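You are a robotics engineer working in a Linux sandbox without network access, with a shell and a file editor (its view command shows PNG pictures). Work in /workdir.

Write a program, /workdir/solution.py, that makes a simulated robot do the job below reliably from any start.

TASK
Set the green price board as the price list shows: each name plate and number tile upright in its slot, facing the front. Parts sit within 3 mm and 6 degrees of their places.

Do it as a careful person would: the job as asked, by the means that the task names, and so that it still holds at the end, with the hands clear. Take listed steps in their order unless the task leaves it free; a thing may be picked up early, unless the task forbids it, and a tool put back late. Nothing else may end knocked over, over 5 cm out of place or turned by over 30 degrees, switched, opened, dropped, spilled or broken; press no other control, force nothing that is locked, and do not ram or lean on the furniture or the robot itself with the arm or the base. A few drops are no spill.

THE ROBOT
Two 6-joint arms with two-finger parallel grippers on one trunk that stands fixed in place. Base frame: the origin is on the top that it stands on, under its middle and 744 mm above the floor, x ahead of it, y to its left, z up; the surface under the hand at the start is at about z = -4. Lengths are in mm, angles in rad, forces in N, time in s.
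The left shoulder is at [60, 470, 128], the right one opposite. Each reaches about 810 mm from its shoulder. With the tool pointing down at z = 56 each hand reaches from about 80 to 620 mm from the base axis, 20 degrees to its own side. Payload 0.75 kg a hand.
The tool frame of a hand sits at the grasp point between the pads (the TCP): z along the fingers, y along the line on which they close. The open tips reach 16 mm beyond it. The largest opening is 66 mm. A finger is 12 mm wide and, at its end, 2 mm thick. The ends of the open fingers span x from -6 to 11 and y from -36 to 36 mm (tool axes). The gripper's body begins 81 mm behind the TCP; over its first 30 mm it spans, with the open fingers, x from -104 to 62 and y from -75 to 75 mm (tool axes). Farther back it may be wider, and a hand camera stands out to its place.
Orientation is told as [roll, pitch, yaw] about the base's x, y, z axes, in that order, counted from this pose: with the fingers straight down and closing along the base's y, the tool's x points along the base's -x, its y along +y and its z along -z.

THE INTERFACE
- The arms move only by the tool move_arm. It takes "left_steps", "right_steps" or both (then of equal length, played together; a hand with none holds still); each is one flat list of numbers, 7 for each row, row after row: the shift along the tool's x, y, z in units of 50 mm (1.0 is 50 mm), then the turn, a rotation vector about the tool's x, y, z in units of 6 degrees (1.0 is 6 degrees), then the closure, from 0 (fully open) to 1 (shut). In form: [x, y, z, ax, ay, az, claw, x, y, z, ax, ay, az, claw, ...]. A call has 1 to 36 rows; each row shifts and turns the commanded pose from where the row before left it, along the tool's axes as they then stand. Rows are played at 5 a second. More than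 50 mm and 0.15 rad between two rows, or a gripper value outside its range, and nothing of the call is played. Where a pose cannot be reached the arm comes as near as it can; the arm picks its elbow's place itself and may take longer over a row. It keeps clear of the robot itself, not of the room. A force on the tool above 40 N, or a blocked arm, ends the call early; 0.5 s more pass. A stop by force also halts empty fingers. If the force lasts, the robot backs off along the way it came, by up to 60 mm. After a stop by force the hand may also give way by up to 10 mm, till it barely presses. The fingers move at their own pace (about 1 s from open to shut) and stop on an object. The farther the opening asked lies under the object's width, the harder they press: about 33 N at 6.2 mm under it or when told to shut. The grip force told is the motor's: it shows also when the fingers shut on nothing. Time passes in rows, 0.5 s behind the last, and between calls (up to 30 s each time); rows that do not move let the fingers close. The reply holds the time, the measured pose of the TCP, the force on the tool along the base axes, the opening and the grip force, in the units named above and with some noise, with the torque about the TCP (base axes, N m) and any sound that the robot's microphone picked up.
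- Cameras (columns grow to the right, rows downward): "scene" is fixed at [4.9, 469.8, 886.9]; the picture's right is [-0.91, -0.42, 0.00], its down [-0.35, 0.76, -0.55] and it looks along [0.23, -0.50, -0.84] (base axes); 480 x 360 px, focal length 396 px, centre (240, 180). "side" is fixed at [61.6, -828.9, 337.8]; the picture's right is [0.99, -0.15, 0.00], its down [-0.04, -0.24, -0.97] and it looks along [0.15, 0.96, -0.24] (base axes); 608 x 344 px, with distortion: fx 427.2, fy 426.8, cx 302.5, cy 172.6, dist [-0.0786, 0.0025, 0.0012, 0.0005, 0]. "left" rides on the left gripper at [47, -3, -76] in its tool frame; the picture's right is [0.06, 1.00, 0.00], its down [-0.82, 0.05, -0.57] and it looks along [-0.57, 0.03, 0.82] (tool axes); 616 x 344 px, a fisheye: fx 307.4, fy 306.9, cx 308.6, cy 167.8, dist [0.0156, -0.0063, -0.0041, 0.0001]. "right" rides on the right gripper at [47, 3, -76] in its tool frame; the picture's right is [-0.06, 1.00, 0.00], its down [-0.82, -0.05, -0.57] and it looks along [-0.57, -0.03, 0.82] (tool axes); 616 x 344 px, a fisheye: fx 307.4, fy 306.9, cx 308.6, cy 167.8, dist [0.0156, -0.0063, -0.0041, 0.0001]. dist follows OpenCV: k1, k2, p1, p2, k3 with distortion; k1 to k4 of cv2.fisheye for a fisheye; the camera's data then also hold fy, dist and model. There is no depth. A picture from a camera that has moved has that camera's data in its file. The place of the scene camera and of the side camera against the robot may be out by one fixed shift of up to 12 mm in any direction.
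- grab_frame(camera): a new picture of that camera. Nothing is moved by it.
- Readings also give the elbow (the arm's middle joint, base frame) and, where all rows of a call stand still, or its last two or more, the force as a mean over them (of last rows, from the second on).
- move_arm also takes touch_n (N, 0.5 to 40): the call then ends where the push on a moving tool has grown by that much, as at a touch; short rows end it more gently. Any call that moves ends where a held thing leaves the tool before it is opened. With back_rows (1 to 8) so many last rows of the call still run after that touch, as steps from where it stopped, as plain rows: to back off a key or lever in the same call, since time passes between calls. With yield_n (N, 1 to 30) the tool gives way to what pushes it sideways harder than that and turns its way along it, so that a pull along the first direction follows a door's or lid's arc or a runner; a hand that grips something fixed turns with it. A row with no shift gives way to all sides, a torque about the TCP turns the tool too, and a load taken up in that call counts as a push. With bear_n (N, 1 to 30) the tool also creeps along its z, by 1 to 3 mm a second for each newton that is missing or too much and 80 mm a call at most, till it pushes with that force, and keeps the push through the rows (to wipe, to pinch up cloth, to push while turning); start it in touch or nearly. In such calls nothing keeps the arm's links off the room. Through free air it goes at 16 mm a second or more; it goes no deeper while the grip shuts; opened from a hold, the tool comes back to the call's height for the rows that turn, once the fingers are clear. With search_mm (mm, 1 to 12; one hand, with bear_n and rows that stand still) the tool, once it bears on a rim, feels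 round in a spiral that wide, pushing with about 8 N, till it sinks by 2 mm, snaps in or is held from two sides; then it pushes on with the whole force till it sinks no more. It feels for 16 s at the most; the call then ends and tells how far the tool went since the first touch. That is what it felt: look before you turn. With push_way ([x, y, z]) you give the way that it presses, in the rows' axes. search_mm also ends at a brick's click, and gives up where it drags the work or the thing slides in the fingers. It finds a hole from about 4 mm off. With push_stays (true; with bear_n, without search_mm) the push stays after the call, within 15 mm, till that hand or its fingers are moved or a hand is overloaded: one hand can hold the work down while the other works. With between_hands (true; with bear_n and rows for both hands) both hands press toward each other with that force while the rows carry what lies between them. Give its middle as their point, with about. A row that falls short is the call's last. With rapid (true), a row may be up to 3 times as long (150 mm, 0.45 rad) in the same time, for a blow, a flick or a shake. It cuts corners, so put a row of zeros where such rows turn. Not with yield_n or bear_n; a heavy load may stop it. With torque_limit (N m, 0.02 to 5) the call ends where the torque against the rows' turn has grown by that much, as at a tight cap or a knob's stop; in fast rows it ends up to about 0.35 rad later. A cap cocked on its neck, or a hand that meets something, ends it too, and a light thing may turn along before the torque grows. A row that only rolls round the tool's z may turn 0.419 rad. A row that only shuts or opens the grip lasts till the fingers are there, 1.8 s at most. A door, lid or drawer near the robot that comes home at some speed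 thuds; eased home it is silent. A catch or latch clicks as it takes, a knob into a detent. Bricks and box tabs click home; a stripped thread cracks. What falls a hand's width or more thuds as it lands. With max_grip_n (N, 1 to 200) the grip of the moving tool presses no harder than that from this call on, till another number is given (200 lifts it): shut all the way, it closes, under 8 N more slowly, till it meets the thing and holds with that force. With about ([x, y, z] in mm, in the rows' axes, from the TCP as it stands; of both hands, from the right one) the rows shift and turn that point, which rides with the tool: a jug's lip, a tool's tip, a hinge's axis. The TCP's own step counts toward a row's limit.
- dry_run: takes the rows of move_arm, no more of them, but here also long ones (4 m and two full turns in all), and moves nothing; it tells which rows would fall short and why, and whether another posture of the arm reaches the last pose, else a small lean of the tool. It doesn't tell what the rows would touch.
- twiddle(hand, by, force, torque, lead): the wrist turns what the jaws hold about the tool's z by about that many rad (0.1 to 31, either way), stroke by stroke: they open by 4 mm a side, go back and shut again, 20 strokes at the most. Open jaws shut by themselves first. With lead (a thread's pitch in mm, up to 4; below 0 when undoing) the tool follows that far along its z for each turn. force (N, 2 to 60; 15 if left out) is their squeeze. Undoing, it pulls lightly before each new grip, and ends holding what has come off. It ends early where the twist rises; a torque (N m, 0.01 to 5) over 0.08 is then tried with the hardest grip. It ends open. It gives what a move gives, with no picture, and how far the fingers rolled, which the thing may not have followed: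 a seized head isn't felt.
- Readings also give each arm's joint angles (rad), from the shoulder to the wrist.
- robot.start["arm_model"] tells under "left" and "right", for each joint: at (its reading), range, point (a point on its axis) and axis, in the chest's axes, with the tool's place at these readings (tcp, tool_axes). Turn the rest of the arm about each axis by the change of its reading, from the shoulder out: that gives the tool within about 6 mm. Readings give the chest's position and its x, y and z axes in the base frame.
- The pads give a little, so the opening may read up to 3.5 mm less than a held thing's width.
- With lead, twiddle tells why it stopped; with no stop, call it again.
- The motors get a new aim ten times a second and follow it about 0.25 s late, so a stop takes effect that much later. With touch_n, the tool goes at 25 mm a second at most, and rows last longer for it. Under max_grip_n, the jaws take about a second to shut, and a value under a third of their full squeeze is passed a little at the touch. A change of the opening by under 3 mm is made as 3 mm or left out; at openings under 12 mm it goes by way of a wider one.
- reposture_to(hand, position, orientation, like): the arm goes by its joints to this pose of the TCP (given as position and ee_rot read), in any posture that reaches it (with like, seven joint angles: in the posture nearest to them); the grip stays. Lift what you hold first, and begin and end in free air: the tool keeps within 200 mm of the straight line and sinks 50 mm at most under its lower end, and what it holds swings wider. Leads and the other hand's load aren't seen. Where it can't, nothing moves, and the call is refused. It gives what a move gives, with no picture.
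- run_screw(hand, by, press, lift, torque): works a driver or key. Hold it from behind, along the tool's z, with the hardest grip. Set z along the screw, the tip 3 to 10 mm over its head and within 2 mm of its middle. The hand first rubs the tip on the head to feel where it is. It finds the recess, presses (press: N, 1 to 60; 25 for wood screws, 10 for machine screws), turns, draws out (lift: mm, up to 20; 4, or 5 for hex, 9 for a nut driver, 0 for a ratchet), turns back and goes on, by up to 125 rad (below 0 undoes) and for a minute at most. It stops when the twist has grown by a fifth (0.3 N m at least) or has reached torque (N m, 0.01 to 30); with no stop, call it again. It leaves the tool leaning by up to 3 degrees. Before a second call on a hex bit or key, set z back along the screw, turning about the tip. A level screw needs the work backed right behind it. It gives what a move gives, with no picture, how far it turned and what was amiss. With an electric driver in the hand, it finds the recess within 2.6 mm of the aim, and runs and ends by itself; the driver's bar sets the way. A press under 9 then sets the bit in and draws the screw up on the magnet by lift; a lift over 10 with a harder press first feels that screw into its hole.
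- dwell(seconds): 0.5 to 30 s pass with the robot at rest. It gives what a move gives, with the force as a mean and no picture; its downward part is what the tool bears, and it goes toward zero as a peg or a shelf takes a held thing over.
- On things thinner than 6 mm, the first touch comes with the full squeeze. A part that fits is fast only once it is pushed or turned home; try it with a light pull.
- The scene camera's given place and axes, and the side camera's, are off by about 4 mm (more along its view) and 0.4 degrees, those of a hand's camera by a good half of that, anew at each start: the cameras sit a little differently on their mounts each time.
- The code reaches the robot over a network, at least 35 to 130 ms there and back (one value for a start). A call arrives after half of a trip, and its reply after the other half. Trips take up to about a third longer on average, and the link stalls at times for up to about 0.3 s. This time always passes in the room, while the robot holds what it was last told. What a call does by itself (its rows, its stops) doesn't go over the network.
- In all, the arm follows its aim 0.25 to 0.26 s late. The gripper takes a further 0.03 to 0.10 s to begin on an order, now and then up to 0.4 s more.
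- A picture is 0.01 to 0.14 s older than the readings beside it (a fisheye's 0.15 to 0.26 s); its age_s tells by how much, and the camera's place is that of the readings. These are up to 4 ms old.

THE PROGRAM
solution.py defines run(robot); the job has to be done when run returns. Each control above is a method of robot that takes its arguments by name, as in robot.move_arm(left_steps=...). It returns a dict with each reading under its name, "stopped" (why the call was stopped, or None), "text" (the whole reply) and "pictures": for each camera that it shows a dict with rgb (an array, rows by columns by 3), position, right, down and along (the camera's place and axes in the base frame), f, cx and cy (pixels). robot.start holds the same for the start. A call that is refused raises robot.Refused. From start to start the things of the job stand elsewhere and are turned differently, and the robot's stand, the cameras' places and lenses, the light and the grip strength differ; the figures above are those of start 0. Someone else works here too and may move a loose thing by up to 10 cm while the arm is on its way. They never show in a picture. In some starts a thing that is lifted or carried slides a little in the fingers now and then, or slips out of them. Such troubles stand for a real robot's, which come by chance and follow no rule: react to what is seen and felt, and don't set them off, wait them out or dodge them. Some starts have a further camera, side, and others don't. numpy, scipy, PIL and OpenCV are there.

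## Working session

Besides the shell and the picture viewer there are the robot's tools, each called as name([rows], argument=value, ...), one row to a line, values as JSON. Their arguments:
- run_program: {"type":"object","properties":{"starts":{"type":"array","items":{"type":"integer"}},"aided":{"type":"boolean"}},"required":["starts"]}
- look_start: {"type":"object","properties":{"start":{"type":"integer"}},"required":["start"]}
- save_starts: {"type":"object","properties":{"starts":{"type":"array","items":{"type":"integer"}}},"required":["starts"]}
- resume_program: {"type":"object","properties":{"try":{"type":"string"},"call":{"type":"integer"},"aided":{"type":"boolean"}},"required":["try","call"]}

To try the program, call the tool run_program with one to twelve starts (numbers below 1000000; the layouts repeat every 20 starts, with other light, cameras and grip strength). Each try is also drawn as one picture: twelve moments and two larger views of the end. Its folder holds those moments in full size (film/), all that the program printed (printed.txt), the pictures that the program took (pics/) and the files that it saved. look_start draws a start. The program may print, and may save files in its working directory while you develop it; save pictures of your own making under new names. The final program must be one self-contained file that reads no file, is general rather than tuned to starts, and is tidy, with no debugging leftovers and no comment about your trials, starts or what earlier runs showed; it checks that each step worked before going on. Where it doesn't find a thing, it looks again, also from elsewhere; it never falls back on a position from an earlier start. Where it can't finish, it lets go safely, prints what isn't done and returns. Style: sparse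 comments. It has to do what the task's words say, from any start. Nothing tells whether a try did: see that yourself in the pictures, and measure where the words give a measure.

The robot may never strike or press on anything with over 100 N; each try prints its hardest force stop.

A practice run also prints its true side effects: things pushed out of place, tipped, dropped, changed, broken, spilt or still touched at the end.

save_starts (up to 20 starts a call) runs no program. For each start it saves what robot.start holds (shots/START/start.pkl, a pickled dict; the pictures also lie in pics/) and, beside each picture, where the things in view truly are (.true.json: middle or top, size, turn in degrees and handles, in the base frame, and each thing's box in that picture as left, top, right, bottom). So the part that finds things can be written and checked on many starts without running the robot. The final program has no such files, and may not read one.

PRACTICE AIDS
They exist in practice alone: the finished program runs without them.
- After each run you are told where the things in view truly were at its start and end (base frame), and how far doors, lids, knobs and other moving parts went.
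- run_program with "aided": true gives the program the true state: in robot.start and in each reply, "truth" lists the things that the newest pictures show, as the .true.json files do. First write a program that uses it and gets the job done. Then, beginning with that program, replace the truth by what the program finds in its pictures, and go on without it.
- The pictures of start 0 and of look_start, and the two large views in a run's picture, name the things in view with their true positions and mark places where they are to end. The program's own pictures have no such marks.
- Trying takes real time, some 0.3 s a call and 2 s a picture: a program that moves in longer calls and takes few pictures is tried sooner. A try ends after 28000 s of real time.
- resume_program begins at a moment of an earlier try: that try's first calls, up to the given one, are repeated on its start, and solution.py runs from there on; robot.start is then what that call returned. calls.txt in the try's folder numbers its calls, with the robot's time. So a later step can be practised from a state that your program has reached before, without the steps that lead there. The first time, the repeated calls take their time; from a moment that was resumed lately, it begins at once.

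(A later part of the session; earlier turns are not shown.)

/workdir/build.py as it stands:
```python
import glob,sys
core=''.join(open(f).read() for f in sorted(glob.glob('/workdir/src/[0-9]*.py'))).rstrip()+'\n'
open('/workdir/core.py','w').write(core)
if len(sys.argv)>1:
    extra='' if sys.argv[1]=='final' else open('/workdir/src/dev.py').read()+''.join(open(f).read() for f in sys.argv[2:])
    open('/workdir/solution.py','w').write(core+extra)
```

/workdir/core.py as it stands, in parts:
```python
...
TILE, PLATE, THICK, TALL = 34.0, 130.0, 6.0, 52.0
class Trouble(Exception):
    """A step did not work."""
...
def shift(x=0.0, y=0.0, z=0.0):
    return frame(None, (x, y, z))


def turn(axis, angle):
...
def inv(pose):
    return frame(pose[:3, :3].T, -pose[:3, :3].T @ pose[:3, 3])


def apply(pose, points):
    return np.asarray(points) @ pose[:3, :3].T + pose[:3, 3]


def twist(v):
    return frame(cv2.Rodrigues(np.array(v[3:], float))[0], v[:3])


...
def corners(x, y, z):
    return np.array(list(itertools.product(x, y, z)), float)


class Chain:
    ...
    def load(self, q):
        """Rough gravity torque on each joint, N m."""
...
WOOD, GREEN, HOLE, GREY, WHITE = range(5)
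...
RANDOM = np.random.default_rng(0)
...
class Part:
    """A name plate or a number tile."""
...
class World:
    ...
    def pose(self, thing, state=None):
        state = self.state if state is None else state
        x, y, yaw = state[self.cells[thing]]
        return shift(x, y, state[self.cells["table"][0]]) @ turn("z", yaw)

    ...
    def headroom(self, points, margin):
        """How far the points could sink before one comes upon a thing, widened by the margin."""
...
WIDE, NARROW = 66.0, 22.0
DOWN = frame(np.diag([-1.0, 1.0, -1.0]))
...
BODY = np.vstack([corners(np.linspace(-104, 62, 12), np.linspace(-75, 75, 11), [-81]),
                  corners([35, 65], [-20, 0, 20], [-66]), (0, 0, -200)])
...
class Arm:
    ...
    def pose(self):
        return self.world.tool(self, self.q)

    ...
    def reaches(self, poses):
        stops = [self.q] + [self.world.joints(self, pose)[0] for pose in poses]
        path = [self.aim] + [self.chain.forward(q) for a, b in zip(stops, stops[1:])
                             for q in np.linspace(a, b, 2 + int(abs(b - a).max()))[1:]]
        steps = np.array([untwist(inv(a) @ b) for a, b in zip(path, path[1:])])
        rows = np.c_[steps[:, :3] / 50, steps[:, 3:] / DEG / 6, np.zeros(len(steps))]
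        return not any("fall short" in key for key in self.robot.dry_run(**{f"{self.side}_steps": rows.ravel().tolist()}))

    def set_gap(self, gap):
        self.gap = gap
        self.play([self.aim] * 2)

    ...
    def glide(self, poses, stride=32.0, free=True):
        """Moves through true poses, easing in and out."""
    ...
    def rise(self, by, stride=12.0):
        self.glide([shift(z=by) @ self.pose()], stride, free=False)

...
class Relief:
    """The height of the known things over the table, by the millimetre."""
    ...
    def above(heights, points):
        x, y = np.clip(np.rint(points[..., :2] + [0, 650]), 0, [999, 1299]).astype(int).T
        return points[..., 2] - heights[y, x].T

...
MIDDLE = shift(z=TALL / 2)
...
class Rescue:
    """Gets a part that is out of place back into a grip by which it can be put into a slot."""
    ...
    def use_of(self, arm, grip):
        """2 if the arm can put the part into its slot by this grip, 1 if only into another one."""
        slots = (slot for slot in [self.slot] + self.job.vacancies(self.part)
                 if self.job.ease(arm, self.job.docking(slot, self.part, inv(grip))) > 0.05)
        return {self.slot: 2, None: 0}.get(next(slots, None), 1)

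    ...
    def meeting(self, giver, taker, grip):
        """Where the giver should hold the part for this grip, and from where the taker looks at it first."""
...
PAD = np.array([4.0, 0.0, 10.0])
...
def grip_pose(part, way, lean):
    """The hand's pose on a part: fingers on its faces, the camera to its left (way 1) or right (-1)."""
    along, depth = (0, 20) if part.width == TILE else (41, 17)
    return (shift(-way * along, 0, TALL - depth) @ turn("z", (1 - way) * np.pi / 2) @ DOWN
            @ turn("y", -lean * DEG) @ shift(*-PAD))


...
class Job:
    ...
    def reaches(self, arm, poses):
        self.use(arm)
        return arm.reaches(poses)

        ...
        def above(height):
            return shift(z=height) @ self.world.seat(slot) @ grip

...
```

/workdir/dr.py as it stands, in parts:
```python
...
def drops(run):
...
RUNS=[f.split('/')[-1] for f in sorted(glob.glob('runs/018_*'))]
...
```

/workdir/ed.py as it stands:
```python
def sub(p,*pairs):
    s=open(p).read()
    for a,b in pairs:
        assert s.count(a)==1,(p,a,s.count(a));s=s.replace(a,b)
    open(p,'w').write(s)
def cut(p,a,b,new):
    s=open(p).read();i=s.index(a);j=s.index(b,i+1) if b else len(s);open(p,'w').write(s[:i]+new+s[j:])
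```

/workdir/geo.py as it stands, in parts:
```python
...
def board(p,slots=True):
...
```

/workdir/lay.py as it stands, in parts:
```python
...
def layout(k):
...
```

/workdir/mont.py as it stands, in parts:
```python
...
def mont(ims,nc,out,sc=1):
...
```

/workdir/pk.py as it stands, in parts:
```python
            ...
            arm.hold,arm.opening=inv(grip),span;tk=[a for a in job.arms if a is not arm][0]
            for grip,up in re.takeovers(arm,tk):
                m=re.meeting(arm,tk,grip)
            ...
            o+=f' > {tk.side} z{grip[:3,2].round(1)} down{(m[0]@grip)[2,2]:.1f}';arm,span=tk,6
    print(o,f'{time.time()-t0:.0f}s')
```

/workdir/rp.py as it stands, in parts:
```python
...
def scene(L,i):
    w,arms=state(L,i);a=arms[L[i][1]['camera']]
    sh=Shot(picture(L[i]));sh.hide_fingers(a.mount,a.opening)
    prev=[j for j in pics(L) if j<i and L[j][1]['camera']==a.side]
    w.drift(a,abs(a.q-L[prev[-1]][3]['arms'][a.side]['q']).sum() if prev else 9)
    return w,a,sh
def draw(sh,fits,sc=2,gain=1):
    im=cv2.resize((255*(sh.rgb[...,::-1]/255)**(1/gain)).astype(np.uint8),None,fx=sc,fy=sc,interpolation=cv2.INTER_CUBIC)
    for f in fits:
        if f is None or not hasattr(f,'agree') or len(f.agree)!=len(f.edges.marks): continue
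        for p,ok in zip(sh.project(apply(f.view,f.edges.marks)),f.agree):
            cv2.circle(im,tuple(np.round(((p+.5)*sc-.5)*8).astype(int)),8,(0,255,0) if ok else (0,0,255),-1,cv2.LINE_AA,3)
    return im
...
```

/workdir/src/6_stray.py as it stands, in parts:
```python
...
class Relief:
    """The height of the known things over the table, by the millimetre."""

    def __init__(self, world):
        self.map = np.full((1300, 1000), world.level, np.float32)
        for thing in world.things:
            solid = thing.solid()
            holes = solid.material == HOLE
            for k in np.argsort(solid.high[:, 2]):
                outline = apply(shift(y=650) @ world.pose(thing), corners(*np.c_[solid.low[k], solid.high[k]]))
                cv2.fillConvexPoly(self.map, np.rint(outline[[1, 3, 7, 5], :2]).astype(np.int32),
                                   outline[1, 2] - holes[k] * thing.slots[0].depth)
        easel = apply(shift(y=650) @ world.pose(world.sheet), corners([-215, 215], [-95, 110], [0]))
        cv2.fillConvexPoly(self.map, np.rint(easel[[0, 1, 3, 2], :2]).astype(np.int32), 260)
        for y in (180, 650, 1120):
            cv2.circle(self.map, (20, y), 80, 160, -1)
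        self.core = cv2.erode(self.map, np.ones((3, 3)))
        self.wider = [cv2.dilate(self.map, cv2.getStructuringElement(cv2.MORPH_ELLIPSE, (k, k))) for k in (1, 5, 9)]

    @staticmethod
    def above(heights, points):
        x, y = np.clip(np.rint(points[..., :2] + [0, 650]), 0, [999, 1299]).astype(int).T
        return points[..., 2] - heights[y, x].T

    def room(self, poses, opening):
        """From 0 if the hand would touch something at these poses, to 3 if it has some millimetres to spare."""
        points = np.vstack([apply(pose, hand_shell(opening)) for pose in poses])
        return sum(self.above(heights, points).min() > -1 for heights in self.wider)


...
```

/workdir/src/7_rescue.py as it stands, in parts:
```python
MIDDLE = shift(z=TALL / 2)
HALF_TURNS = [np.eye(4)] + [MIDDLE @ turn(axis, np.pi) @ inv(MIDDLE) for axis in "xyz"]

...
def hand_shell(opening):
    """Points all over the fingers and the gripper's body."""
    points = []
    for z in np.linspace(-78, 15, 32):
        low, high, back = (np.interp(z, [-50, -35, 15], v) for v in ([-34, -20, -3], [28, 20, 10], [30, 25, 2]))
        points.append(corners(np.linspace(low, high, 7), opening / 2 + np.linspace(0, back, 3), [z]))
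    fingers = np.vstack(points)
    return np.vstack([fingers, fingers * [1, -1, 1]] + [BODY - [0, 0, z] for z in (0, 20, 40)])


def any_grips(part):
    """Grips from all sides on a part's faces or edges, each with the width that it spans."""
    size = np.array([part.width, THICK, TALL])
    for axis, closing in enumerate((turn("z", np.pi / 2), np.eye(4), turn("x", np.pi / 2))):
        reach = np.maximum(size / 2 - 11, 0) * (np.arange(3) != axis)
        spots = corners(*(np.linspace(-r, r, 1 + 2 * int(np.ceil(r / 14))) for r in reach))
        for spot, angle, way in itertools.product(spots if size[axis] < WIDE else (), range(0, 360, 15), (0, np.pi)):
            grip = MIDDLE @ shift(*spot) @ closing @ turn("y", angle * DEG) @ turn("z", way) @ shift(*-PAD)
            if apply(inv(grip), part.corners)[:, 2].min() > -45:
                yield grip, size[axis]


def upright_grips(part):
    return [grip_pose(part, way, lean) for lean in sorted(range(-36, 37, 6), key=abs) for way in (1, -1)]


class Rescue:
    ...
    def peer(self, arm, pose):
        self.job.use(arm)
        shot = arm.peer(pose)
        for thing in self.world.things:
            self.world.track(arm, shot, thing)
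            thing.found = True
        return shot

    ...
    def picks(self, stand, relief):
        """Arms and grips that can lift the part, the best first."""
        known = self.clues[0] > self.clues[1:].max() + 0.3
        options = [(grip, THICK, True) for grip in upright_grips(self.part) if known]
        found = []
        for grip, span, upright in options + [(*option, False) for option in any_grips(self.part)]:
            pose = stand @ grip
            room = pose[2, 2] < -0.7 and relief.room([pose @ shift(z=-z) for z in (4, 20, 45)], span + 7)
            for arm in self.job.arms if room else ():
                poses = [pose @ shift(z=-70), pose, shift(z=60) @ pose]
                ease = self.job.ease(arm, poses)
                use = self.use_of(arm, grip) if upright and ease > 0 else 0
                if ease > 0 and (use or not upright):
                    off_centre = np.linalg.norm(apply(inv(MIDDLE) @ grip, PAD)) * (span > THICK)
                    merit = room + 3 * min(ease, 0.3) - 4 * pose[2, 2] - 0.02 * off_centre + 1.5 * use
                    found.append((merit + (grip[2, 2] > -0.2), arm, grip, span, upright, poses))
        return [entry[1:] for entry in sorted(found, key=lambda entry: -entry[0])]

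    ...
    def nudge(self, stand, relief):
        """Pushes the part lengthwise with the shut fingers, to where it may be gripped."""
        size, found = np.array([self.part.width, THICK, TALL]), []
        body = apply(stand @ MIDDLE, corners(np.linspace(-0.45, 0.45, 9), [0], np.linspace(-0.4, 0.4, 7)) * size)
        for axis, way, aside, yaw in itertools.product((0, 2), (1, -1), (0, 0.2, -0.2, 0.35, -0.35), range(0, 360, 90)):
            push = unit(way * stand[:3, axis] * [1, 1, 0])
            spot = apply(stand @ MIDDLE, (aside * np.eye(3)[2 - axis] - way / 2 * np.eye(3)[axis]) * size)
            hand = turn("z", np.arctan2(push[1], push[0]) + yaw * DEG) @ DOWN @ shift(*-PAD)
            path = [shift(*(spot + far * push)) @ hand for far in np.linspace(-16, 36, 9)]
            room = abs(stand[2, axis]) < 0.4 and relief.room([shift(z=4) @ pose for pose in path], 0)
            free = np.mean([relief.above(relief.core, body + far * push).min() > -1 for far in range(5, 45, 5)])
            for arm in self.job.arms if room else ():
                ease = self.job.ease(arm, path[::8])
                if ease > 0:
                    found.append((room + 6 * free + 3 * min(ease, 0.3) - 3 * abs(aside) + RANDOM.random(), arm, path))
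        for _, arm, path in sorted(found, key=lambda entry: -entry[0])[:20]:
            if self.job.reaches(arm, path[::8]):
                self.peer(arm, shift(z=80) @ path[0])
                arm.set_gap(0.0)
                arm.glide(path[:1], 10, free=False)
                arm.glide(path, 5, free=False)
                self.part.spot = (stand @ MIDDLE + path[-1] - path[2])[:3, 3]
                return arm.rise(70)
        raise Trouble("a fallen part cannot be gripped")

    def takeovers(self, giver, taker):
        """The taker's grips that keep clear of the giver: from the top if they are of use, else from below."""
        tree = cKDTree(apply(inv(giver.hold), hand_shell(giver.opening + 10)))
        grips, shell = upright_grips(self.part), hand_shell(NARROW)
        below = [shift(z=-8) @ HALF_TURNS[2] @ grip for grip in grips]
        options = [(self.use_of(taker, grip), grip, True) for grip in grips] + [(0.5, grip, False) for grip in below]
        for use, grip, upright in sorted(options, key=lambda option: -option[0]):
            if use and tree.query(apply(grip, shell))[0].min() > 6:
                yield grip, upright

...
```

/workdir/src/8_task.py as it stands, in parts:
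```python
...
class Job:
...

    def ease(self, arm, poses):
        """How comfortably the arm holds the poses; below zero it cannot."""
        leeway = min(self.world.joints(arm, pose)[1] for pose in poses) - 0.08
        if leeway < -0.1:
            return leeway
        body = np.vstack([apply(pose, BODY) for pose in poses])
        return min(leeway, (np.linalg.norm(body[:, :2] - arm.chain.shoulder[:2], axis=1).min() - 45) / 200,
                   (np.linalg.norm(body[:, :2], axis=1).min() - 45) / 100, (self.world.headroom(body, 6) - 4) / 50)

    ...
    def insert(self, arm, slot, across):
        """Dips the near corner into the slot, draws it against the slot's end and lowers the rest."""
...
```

View /workdir/v/m.png

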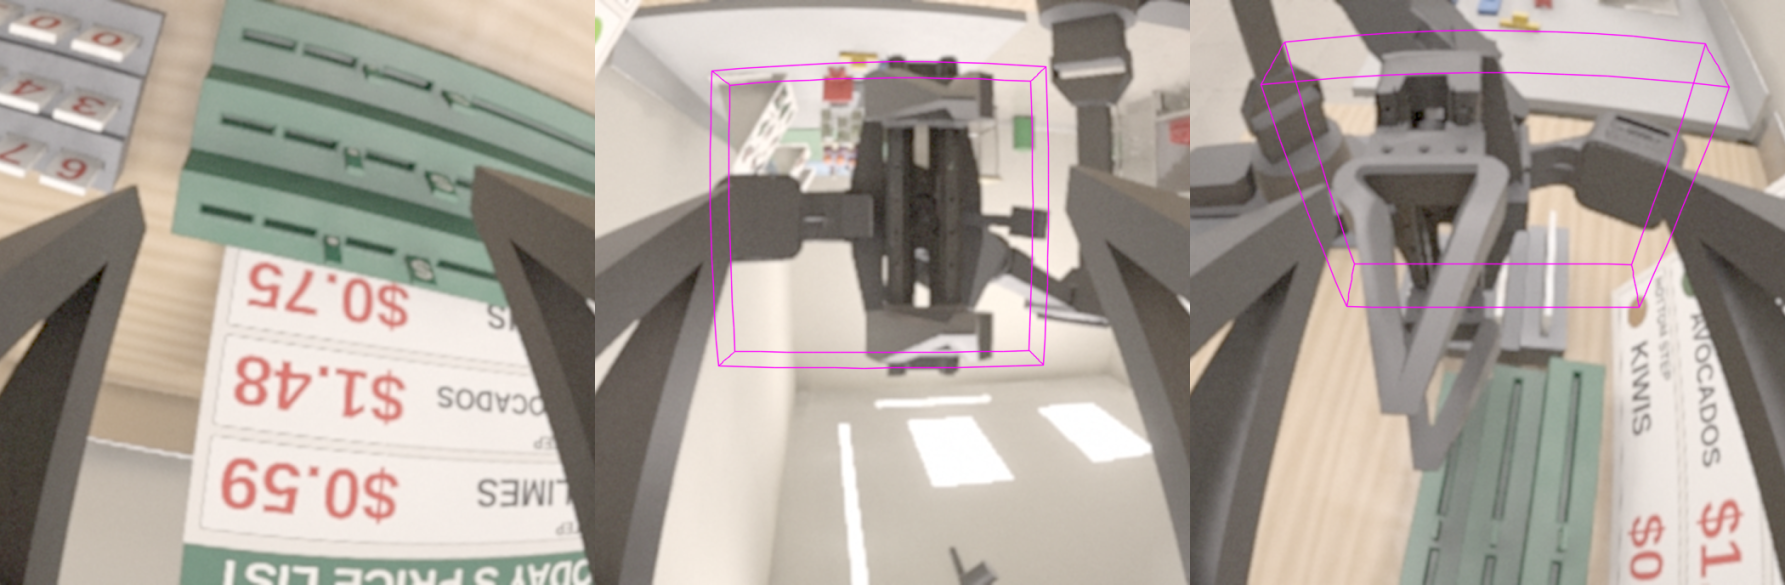

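```bash
cd /workdir && cat > /tmp/e1.py <<'EOF'
import sys;sys.path.insert(0,'/workdir')
from ed import *
p='src/7_rescue.py'
sub(p,('''    return np.vstack([fingers, fingers * [1, -1, 1]] + [BODY - [0, 0, z] for z in (0, 20, 40)])''',
'''    return np.vstack([fingers, fingers * [1, -1, 1]] + [CROSS - [0, 0, z] for z in (0, 20, 40)])'''),
('''HALF_TURNS = [''','''# The gripper's body more closely: its rail, the bracket on one side and the camera on the other.
CROSS = np.vstack([corners(range(-36, 35, 7), range(-84, 85, 7), [-81]), corners(range(-104, -36, 7), range(-21, 22, 7), [-81]),
                   corners(range(36, 65, 7), [-12, -4, 4, 12], [-70]), (0, 0, -200)])
HALF_TURNS = ['''),
('ease = self.job.ease(arm, poses)','ease = self.job.ease(arm, poses, CROSS)'),('ease(arm, path[::8])','ease(arm, path[::8], CROSS)'))
sub('src/8_task.py',('def ease(self, arm, poses):','def ease(self, arm, poses, shape=BODY):'),('apply(pose, BODY) for','apply(pose, shape) for'))
sub('pk.py',("            for grip,up in re.takeovers","""            tree=cKDTree(apply(grip,hand_shell(span+10)));o+=' d%.0f'%max(tree.query(apply(g,hand_shell(22)))[0].min() for g in upright_grips(re.part))
            for grip,up in re.takeovers"""))
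EOF
python3 /tmp/e1.py; python3 build.py; python3 pk.py | grep -v True
```

```text
1 130 up[-0. -1.  0.] n21 left span52.0 False pad[54.  0. 26.] z[ 0.  1. -0.] room3 d69 > right z[-0.  0.  1.] down-0.7 d70 > left z[ 0.  0. -1.] down0.0 1s
3 34 up[-0.   0.4  0.9] n12 right span6.0 False pad[-6.  0. 41.] z[ 0.  0. -1.] room2 d1 > left z[-0.  0.  1.] down-0.0 d10 > right z[ 0.  0. -1.] down0.0 1s
5 34 up[-0. -1.  0.] n15 right span52.0 False pad[ 0.  0. 26.] z[ 0.3  1.  -0. ] room3 d1 NO MEETING 1s
8 130 up[ 0.3 -1.   0. ] n45 left span52.0 False pad[ 0.  0. 26.] z[-0.3  1.  -0. ] room3 d31 > right z[-0.6  0.  -0.8] down-0.8 0s
9 34 up[-1.   0.1  0. ] n0 0s
10 130 up[-0.3 -1.   0. ] n47 left span52.0 False pad[ 0.  0. 26.] z[ 0.3  1.  -0. ] room3 d28 > right z[-0.3  0.  -1. ] down-0.7 0s
11 34 up[-0.1  0.4  0.9] n10 right span34.0 False pad[ 0.  0. 11.] z[-0.  -0.5 -0.9] room1 d1 > left z[-0.  0.  1.] down-0.1 d10 > right z[ 0.  0. -1.] down0.0 1s
13 34 up[0.1 1.  0. ] n0 0s
15 34 up[-0.  -0.8  0.6] n9 right span34.0 False pad[ 0.  0. 34.] z[ 0.   1.  -0.3] room3 d6 > left z[-0.  0.  1.] down-0.6 d10 > right z[ 0.  0. -1.] down0.0 1s
17 34 up[-0. -1.  0.] n10 right span34.0 False pad[ 0.  0. 34.] z[0. 1. 0.] room3 d10 > left z[ 0.  0. -1.] down-0.7 0s
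18 130 up[0. 1. 0.] n23 left span52.0 False pad[14.  0. 26.] z[-0.3 -1.   0. ] room3 d44 > right z[-0.  0.  1.] down-0.7 d70 > left z[ 0.  0. -1.] down0.0 1s
19 34 up[ 0. -1.  0.] n0 0s
```

```bash
cd /workdir && cat > /tmp/a.py <<'EOF'
import sys;sys.path.insert(0,'/workdir')
from lay import *
job=layout(0);w=job.world
for wd in(34,130):
  p=Part(wd);re=Rescue(job,p,w.board.slots[4 if wd>50 else 6])
  for g,t in(job.arms,job.arms[::-1]):
    for face in(0,1):
      for way in(0,1):
        G=MIDDLE@turn('z',face*np.pi)@turn('x',np.pi/2)@turn('z',(way+.5*(wd<50))*np.pi)@shift(*-PAD);g.hold=inv(G)
        print(wd,g.side,face,way,''.join(str(re.use_of(t,gr)) if re.meeting(g,t,gr) else '.' for gr in upright_grips(p)))
EOF
python3 /tmp/a.py
```

```text
34 left 0 0 22222222222222202220122002
34 left 0 1 22222222222222202220122002
34 left 1 0 22222222222222202220122002
34 left 1 1 22222222222222202220122002
34 right 0 0 11111112211221122111110110
34 right 0 1 11111112211221122111110110
34 right 1 0 11111112211221122111110110
34 right 1 1 11111112211221122111110110
130 left 0 0 00000100020002000200020001
130 left 0 1 00000100020002000200020001
130 left 1 0 00000100020002000200020001
130 left 1 1 00000100020002000200020001
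130 right 0 0 22222222222222122212210220
130 right 0 1 22222222222222122212210220
130 right 1 0 22222222222222122212210220
130 right 1 1 22222222222222122212210220
```

```bash
cd /workdir && cat > /tmp/e1.py <<'EOF'
import sys;sys.path.insert(0,'/workdir')
from ed import *
p='src/7_rescue.py'
sub(p,('range(-84, 85, 7), [-81])','range(-84, 85, 7), [-88])'),('''[-12, -4, 4, 12], [-70]), (0, 0, -200)])''','''[-12, -4, 4, 12], [-70])])
HUB = corners([-35, 0, 35], [-35, 0, 35], [-110, -200])'''),
('ease(arm, poses, CROSS)','ease(arm, poses, HUB)'),
('''                yield grip, size[axis]''','''                yield from ((grip @ shift(x), size[axis]) for x in ((0,) if axis == 1 else (0, 3, -3)))'''),
('''        below = [shift(z=-8) @ HALF_TURNS[2] @ grip for grip in grips]
''','''        below = [shift(z=abs(lean) / 30 - 8) @ HALF_TURNS[2] @ grip_pose(self.part, way, lean)
                 for lean in (0, 30, -30, 60, -60, 90, -90) for way in (1, -1)]
'''))
cut(p,'        size, found = np.array([self.part.width','        raise Trouble("a fallen part cannot be gripped")','''        size, found = np.array([self.part.width, THICK, TALL]), []
        body = apply(stand @ MIDDLE, corners(np.linspace(-0.47, 0.47, 9), [0], np.linspace(-0.47, 0.47, 7)) * size)
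        for heading, yaw, aside in RANDOM.uniform(-1, 1, (1200, 3)) * [np.pi, np.pi, 14]:
            push = turn("z", heading)[:3, 0]
            line = apply(turn("z", heading), corners(np.arange(-80, 0), [aside], [0])) @ stand[:3, :3] * [1, 0, 1]
            rim = apply(stand @ MIDDLE, line[(abs(line) < size / 2).all(1)][0])
            free = np.argmin([relief.above(relief.core, body + far * push).min() > -1 for far in range(0, 50, 5)] + [0])
            if free < 3 or abs(push @ stand[:3, 1]) > 0.4:
                continue
            hand = twist([0, 0, 0, *RANDOM.normal(0, 0.15, 2), 0]) @ turn("z", yaw) @ DOWN @ shift(*-PAD)
            path = [shift(*(rim + far * push)) @ hand for far in np.linspace(-14, 5 * free - 12, 9)]
            room = relief.room([shift(z=4) @ pose for pose in path], 0)
            for arm in self.job.arms if room else ():
                ease = self.job.ease(arm, path[::8], HUB)
                if ease > 0:
                    cramped = -self.world.headroom(body + 5 * free * push, 25)
                    found.append((room + 0.6 * free + 3 * min(ease, 0.3) - abs(aside) / 15 - cramped / 25, arm, path))
        for _, arm, path in sorted(found, key=lambda entry: -entry[0])[:20]:
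            if self.job.reaches(arm, path[::8]):
                self.peer(arm, shift(z=80) @ path[0])
                arm.set_gap(0.0)
                arm.glide(path[:1], 10, free=False)
                arm.glide(path, 5, free=False)
                self.part.spot = (stand @ MIDDLE + path[-1] - path[2])[:3, 3]
                return arm.rise(70)
''')
sub('pk.py',("    print(o,f","""    else:
        class Done(Exception): pass
        def rc(arm,path): raise Done(f' nudge {arm.side} {path[0][:3,3].round()} by {(path[1]-path[0])[:3,3].round()} z{path[0][:3,2]} room{rel.room([shift(z=4)@q for q in path],0)}')
        job.reaches=rc
        try: re.nudge(P,rel)
        except (Done,Trouble) as e: o+=str(e)
    print(o,f"""))
EOF
python3 /tmp/e1.py; python3 build.py dev src/x5.py; python3 pk.py | grep -v True
```

```text
1 130 up[-0. -1.  0.] n69 left span52.0 False pad[54.  0. 26.] z[ 0.  1. -0.] room3 d69 > right z[-0.  0.  1.] down-0.7 d70 > left z[ 0.  0. -1.] down0.0 1s
3 34 up[-0.   0.4  0.9] n14 right span6.0 False pad[-6.  0. 41.] z[ 0.  0. -1.] room2 d1 > left z[-0.  0.  1.] down-0.0 d10 > right z[ 0.  0. -1.] down0.0 1s
5 34 up[-0. -1.  0.] n84 right span34.0 False pad[ 0.  0. 26.] z[0. 1. 0.] room3 d12 > left z[ 0.  0. -1.] down-0.7 1s
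8 130 up[ 0.3 -1.   0. ] n135 left span52.0 False pad[ 0.  0. 26.] z[-0.3  1.  -0. ] room3 d31 > right z[-0.6  0.  -0.8] down-0.8 1s
9 34 up[-1.   0.1  0. ] n2 left span52.0 False pad[-6. -3. 26.] z[ 1. -0.  0.] room1 d5 > right z[-0.9 -0.   0.5] down-0.3 d5 NO MEETING 1s
10 130 up[-0.3 -1.   0. ] n142 left span52.0 False pad[ 0.  0. 26.] z[ 0.3  1.  -0. ] room3 d28 > right z[-0.3  0.  -1. ] down-0.7 1s
11 34 up[-0.1  0.4  0.9] n14 right span34.0 False pad[ 0.  3. 17.] z[-0.  -0.5 -0.9] room1 d1 > left z[-0.  0.  1.] down-0.1 d10 > right z[ 0.  0. -1.] down0.0 1s
13 34 up[0.1 1.  0. ] n0a fallen part cannot be gripped 2s
15 34 up[-0.  -0.8  0.6] n25 right span34.0 False pad[-0. -1. 23.] z[ 0.   0.9 -0.5] room3 d2 > left z[-0.  0.  1.] down-0.5 d10 > right z[ 0.  0. -1.] down0.0 1s
17 34 up[-0. -1.  0.] n29 right span34.0 False pad[ 0.  0. 23.] z[0. 1. 0.] room3 d7 > left z[ 0.  0. -1.] down-0.7 1s
18 130 up[0. 1. 0.] n73 left span52.0 False pad[14.  0. 26.] z[-0.3 -1.   0. ] room3 d44 > right z[-0.  0.  1.] down-0.7 d70 > left z[ 0.  0. -1.] down0.0 1s
19 34 up[ 0. -1.  0.] n0 nudge right [ 299. -345.   37.] by [ 3. 17.  0.] z[-0.12 -0.15 -0.98] room2 1s
```

```bash
cd /workdir && cat > /tmp/a.py <<'EOF'
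import sys;sys.path.insert(0,'/workdir')
from loc import *
D=[d for run in RUNS for d in drops(run)];C=pickle.load(open('strays.pkl','rb'));ims=[]
for k in(13,19):
    run,L,ii,wd,spot,t=D[k];w,a,sh=scene(L,ii[1]);r=Relief(w)
    m=cv2.applyColorMap(np.clip((r.map+10)*1.7,0,255).astype(np.uint8),cv2.COLORMAP_JET)
    cv2.fillConvexPoly(m,cv2.convexHull((apply(C[k],Part(wd).corners)[:,:2]+[0,650]).astype(np.int32)),(255,255,255))
    ims+=[m[200:544+156,150:650],draw(sh,[],1)]
mont(ims,2,'v/m.png',.8)
EOF
python3 /tmp/a.py
```

```text
(no output)
```

View /workdir/v/m.png

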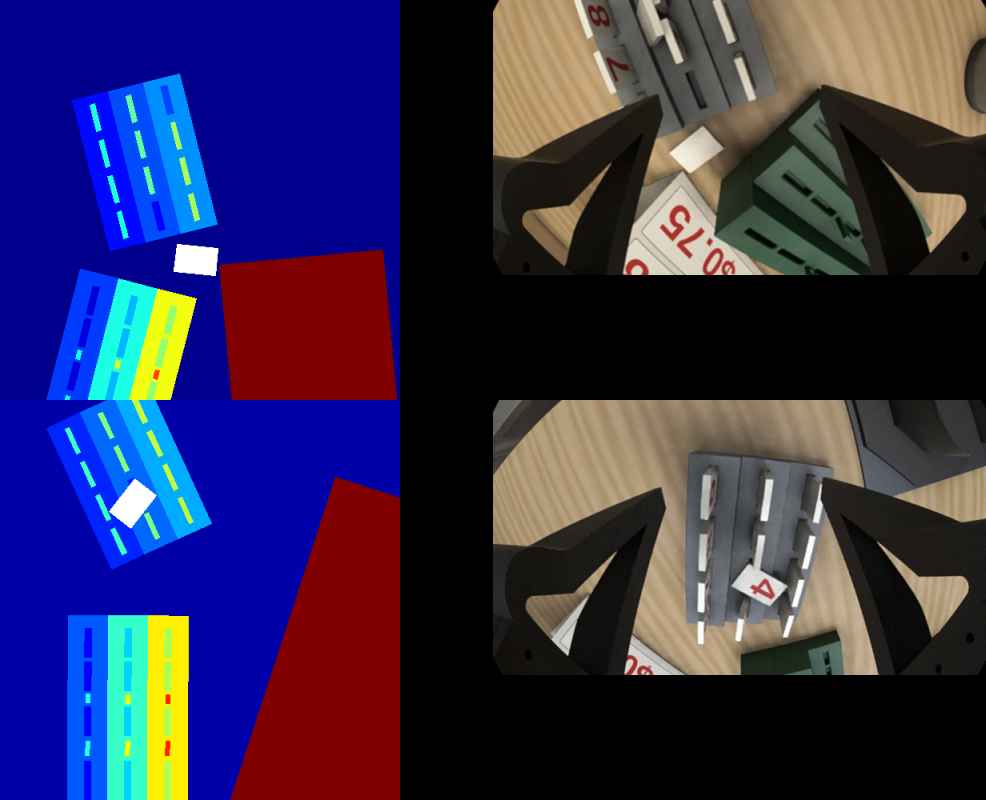

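```bash
cd /workdir && cat > /tmp/e1.py <<'EOF'
import sys;sys.path.insert(0,'/workdir')
from ed import *
p='src/6_stray.py'
cut(p,'        for thing in world.things:\n            solid','        self.core =','''        for thing in world.things:
            solid = thing.solid()
            for k in np.argsort(solid.high[:, 2]):
                top = solid.high[k, 2] - (solid.material[k] == HOLE) * thing.slots[0].depth
                self.paint(world.pose(thing), *np.c_[solid.low[k], solid.high[k]][:2], top)
        for y in range(-100, 54, 2):
            self.paint(world.pose(world.sheet), (-213, 213), (y, 105), 1.73 * (y + 102))
        for y in (-470, 470):
            self.paint(shift(y=y), (-200, 135), (-100, 100), 8)
        for x, y, radius in ((60, -470, 65), (0, 0, 50), (60, 470, 65)):
            cv2.circle(self.map, (x, y + 650), radius, 160, -1)
''')
sub(p,('''    @staticmethod
    def above(''','''    def paint(self, pose, x, y, top):
        outline = apply(shift(y=650) @ pose, corners(x, y, [top]))
        cv2.fillConvexPoly(self.map, np.rint(outline[[0, 1, 3, 2], :2]).astype(np.int32), outline[0, 2])

    @staticmethod
    def above('''))
sub('src/7_rescue.py',('''        grips, shell = upright_grips(self.part), hand_shell(NARROW)
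''','''        grips = [shift(z=z) @ grip for z in (0, 4) for grip in upright_grips(self.part)]
'''),('apply(grip, shell)','apply(grip, hand_shell(NARROW))'))
EOF
python3 /tmp/e1.py; python3 build.py dev src/x5.py; python3 pk.py | grep -E "^(9|13|19) "
```

```text
9 34 up[-1.   0.1  0. ] n2 left span52.0 False pad[-6. -3. 26.] z[ 1. -0.  0.] room1 d5 > right z[-0.9 -0.   0.5] down-0.3 d5 > left z[ 0.  0. -1.] down-0.5 1s
13 34 up[0.1 1.  0. ] n0a fallen part cannot be gripped 2s
19 34 up[ 0. -1.  0.] n0 nudge right [ 298. -341.   37.] by [ 8. 21.  0.] z[ 0.07 -0.11 -0.99] room2 1s
```

run_program(starts=[40,41,43,44], aided=true)

```text
start 40: the program ran to its end; ended at 1082 s after 412 calls; force stops 0; side effects: none; picture: runs/020_start40/film.png
truly, at the start (base frame, mm): price board middle [312.0, 19.0, 54.0], turned -99.0 degrees; kiwi name plate middle [369.0, 284.0, 57.0], turned -96.0 degrees; number zero tile middle [247.0, -206.0, 27.0], turned -106.0 degrees; number seven tile middle [323.0, -275.0, 47.0], turned -106.0 degrees; number five tile middle [266.0, -307.0, 37.0], turned -106.0 degrees; avocado name plate middle [232.0, 298.0, 27.0], turned -96.0 degrees; number one tile middle [222.0, -294.0, 27.0], turned -106.0 degrees; number four tile middle [279.0, -262.0, 37.0], turned -106.0 degrees; number eight tile middle [311.0, -319.0, 47.0], turned -106.0 degrees; lime name plate middle [278.0, 293.0, 37.0], turned -96.0 degrees; number zero tile middle [234.0, -250.0, 27.0], turned -106.0 degrees; number five tile middle [254.0, -351.0, 37.0], turned -106.0 degrees; number nine tile middle [298.0, -363.0, 47.0], turned -106.0 degrees; price list middle [525.0, 81.0, 127.0], turned -96.0 degrees; lemon name plate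 middle [323.0, 288.0, 47.0], turned -96.0 degrees; number six tile middle [335.0, -230.0, 47.0], turned -106.0 degrees
truly, at the end (base frame, mm): price board middle [312.0, 19.0, 54.0], turned -99.0 degrees; kiwi name plate middle [276.0, 111.0, 32.0], turned -99.0 degrees; number zero tile middle [247.0, -206.0, 27.0], turned -106.0 degrees; number seven tile middle [323.0, -275.0, 47.0], turned -106.0 degrees; number five tile middle [266.0, -307.0, 37.0], turned -106.0 degrees; avocado name plate middle [151.0, 370.0, -3.0], turned -142.0 degrees; number one tile middle [308.0, -10.0, 64.0], turned -99.0 degrees; number four tile middle [299.0, -66.0, 64.0], turned -99.0 degrees; number eight tile middle [292.0, -107.0, 64.0], turned -99.0 degrees; lime name plate middle [281.0, 293.0, 37.0], turned -96.0 degrees; number zero tile middle [234.0, -250.0, 27.0], turned -106.0 degrees; number five tile middle [254.0, -351.0, 37.0], turned -106.0 degrees; number nine tile middle [298.0, -363.0, 47.0], turned -106.0 degrees; lemon name plate middle [323.0, 288.0, 47.0], turned -96.0 degrees; plate holder middle [301.0, 291.0, 18.0], turned -96.0 degrees; number two tile middle [210.0, -339.0, 27.0], turned -106.0 degrees
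285 advance [4] a fallen part cannot be gripped
311 advance [4] a fallen part cannot be gripped
337 advance [4] a fallen part cannot be gripped
363 advance [4] a fallen part cannot be gripped
388 advance [4] a fallen part cannot be gripped
413 advance [4] a fallen part cannot be gripped
FAILED 413
calls 413 cpu 201

start 41: the program ran to its end; ended at 1274 s after 497 calls; force stops 0; side effects: none; picture: runs/020_start41/film.png
truly, at the start (base frame, mm): price board middle [268.0, 47.0, 53.0], turned -109.0 degrees; kiwi name plate middle [379.0, 380.0, 56.0], turned -78.0 degrees; number zero tile middle [93.0, -187.0, 26.0], turned -84.0 degrees; number seven tile middle [190.0, -222.0, 46.0], turned -84.0 degrees; number five tile middle [149.0, -273.0, 36.0], turned -84.0 degrees; avocado name plate middle [244.0, 351.0, 26.0], turned -78.0 degrees; number one tile middle [103.0, -278.0, 26.0], turned -84.0 degrees; number four tile middle [144.0, -228.0, 36.0], turned -84.0 degrees; number eight tile middle [195.0, -268.0, 46.0], turned -84.0 degrees; lime name plate middle [289.0, 360.0, 36.0], turned -78.0 degrees; number zero tile middle [98.0, -233.0, 26.0], turned -84.0 degrees; number five tile middle [154.0, -319.0, 36.0], turned -84.0 degrees; number nine tile middle [200.0, -314.0, 46.0], turned -84.0 degrees; price list middle [512.0, -39.0, 126.0], turned -95.0 degrees; number six tile middle [184.0, -177.0, 46.0], turned -84.0 degrees; tile holder middle [147.0, -250.0, 12.0], turned -84.0 degrees
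truly, at the end (base frame, mm): price board middle [268.0, 47.0, 53.0], turned -109.0 degrees; kiwi name plate middle [379.0, 380.0, 56.0], turned -78.0 degrees; number zero tile middle [93.0, -187.0, 26.0], turned -83.0 degrees; number seven tile middle [190.0, -222.0, 46.0], turned -83.0 degrees; number five tile middle [149.0, -273.0, 36.0], turned -83.0 degrees; avocado name plate middle [244.0, 351.0, 26.0], turned -78.0 degrees; number one tile middle [259.0, 19.0, 63.0], turned 71.0 degrees; number four tile middle [241.0, -34.0, 63.0], turned -109.0 degrees; number eight tile middle [228.0, -74.0, 63.0], turned -109.0 degrees; lime name plate middle [289.0, 360.0, 36.0], turned -78.0 degrees; number zero tile middle [98.0, -233.0, 26.0], turned -83.0 degrees; number five tile middle [154.0, -319.0, 36.0], turned -83.0 degrees; number nine tile middle [200.0, -314.0, 46.0], turned -83.0 degrees; number three tile middle [136.0, -182.0, 36.0], turned -83.0 degrees; number six tile middle [185.0, -177.0, 46.0], turned -84.0 degrees; tile holder middle [147.0, -250.0, 12.0], turned -83.0 degrees
249 advance [7] the fingers missed it
303 advance [7] the fingers missed it
350 advance [7] right arm: right hand out of reach, approached as far as the arm can
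394 advance [7] a fallen part cannot be gripped
446 advance [7] the fingers missed it
498 advance [7] the fingers missed it
FAILED 498
calls 498 cpu 177

start 43: the program ran to its end; ended at 880 s after 324 calls; force stops 0; side effects: none; picture: runs/020_start43/film.png
truly, at the start (base frame, mm): price board middle [261.0, 46.0, 60.0], turned -87.0 degrees; kiwi name plate middle [302.0, 318.0, 63.0], turned -113.0 degrees; number zero tile middle [327.0, -186.0, 33.0], turned -101.0 degrees; number seven tile middle [408.0, -248.0, 53.0], turned -101.0 degrees; number five tile middle [354.0, -285.0, 43.0], turned -101.0 degrees; avocado name plate middle [176.0, 372.0, 33.0], turned -113.0 degrees; number one tile middle [309.0, -276.0, 33.0], turned -101.0 degrees; number four tile middle [363.0, -240.0, 43.0], turned -101.0 degrees; number eight tile middle [399.0, -294.0, 53.0], turned -101.0 degrees; lime name plate middle [218.0, 354.0, 43.0], turned -113.0 degrees; number zero tile middle [318.0, -231.0, 33.0], turned -101.0 degrees; number five tile middle [345.0, -330.0, 43.0], turned -101.0 degrees; number nine tile middle [390.0, -339.0, 53.0], turned -101.0 degrees; number three tile middle [372.0, -194.0, 43.0], turned -101.0 degrees; number six tile middle [417.0, -203.0, 53.0], turned -101.0 degrees; tile holder middle [358.0, -262.0, 19.0], turned -101.0 degrees
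truly, at the end (base frame, mm): price board middle [261.0, 46.0, 60.0], turned -87.0 degrees; kiwi name plate middle [308.0, 324.0, 63.0], turned -127.0 degrees; number zero tile middle [327.0, -186.0, 33.0], turned -101.0 degrees; number seven tile middle [216.0, -44.0, 38.0], turned -87.0 degrees; number five tile middle [354.0, -285.0, 43.0], turned -101.0 degrees; avocado name plate middle [186.0, 407.0, 21.0], turned -133.0 degrees; number one tile middle [309.0, -276.0, 33.0], turned -101.0 degrees; number four tile middle [363.0, -240.0, 43.0], turned -101.0 degrees; number eight tile middle [399.0, -294.0, 53.0], turned -101.0 degrees; lime name plate middle [235.0, 380.0, 43.0], turned -127.0 degrees; number zero tile middle [212.0, 13.0, 38.0], turned -86.0 degrees; number five tile middle [345.0, -330.0, 43.0], turned -101.0 degrees; number nine tile middle [318.0, -79.0, 102.0], turned -87.0 degrees; lemon name plate middle [272.0, 352.0, 53.0], turned -127.0 degrees; plate holder middle [254.0, 366.0, 24.0], turned -127.0 degrees; number two tile middle [300.0, -321.0, 33.0], turned -101.0 degrees
275 advance [4] a fallen part cannot be gripped
285 advance [4] a fallen part cannot be gripped
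295 advance [4] a fallen part cannot be gripped
305 advance [4] a fallen part cannot be gripped
315 advance [4] a fallen part cannot be gripped
325 advance [4] a fallen part cannot be gripped
FAILED 325
calls 325 cpu 124

start 44: the program ran to its end; ended at 512 s after 186 calls; force stops 0; side effects: none; picture: runs/020_start44/film.png
truly, at the start (base frame, mm): price board middle [280.0, 62.0, 51.0], turned -75.0 degrees; kiwi name plate middle [368.0, 355.0, 54.0], turned -114.0 degrees; number zero tile middle [301.0, -168.0, 24.0], turned -104.0 degrees; number seven tile middle [380.0, -235.0, 44.0], turned -104.0 degrees; number five tile middle [324.0, -268.0, 34.0], turned -104.0 degrees; avocado name plate middle [242.0, 411.0, 24.0], turned -114.0 degrees; number one tile middle [279.0, -258.0, 24.0], turned -104.0 degrees; number four tile middle [335.0, -224.0, 34.0], turned -104.0 degrees; number eight tile middle [369.0, -279.0, 44.0], turned -104.0 degrees; lime name plate middle [284.0, 393.0, 34.0], turned -114.0 degrees; number zero tile middle [290.0, -213.0, 24.0], turned -104.0 degrees; number five tile middle [313.0, -313.0, 34.0], turned -104.0 degrees; number nine tile middle [358.0, -324.0, 44.0], turned -104.0 degrees; price list middle [538.0, 88.0, 124.0], turned -96.0 degrees; number three tile middle [346.0, -179.0, 34.0], turned -104.0 degrees; number six tile middle [390.0, -190.0, 44.0], turned -104.0 degrees
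truly, at the end (base frame, mm): price board middle [280.0, 62.0, 51.0], turned -75.0 degrees; kiwi name plate middle [368.0, 355.0, 54.0], turned -114.0 degrees; number zero tile middle [301.0, -168.0, 24.0], turned -104.0 degrees; number seven tile middle [380.0, -235.0, 44.0], turned -104.0 degrees; number five tile middle [324.0, -268.0, 34.0], turned -104.0 degrees; avocado name plate middle [242.0, 411.0, 24.0], turned -114.0 degrees; number one tile middle [279.0, -258.0, 24.0], turned -104.0 degrees; number four tile middle [335.0, -224.0, 34.0], turned -104.0 degrees; number eight tile middle [388.0, -96.0, -6.0], turned -68.0 degrees; lime name plate middle [284.0, 393.0, 34.0], turned -114.0 degrees; number zero tile middle [290.0, -213.0, 24.0], turned -104.0 degrees; number five tile middle [313.0, -313.0, 34.0], turned -104.0 degrees; number nine tile middle [358.0, -324.0, 44.0], turned -104.0 degrees; number three tile middle [349.0, -180.0, 34.0], turned -104.0 degrees; number six tile middle [390.0, -190.0, 44.0], turned -104.0 degrees; tile holder middle [329.0, -246.0, 10.0], turned -104.0 degrees
97 advance [7] a fallen part cannot be gripped
115 advance [7] a fallen part cannot be gripped
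133 advance [7] a fallen part cannot be gripped
151 advance [7] a fallen part cannot be gripped
169 advance [7] a fallen part cannot be gripped
187 advance [7] a fallen part cannot be gripped
FAILED 187
calls 187 cpu 112
```

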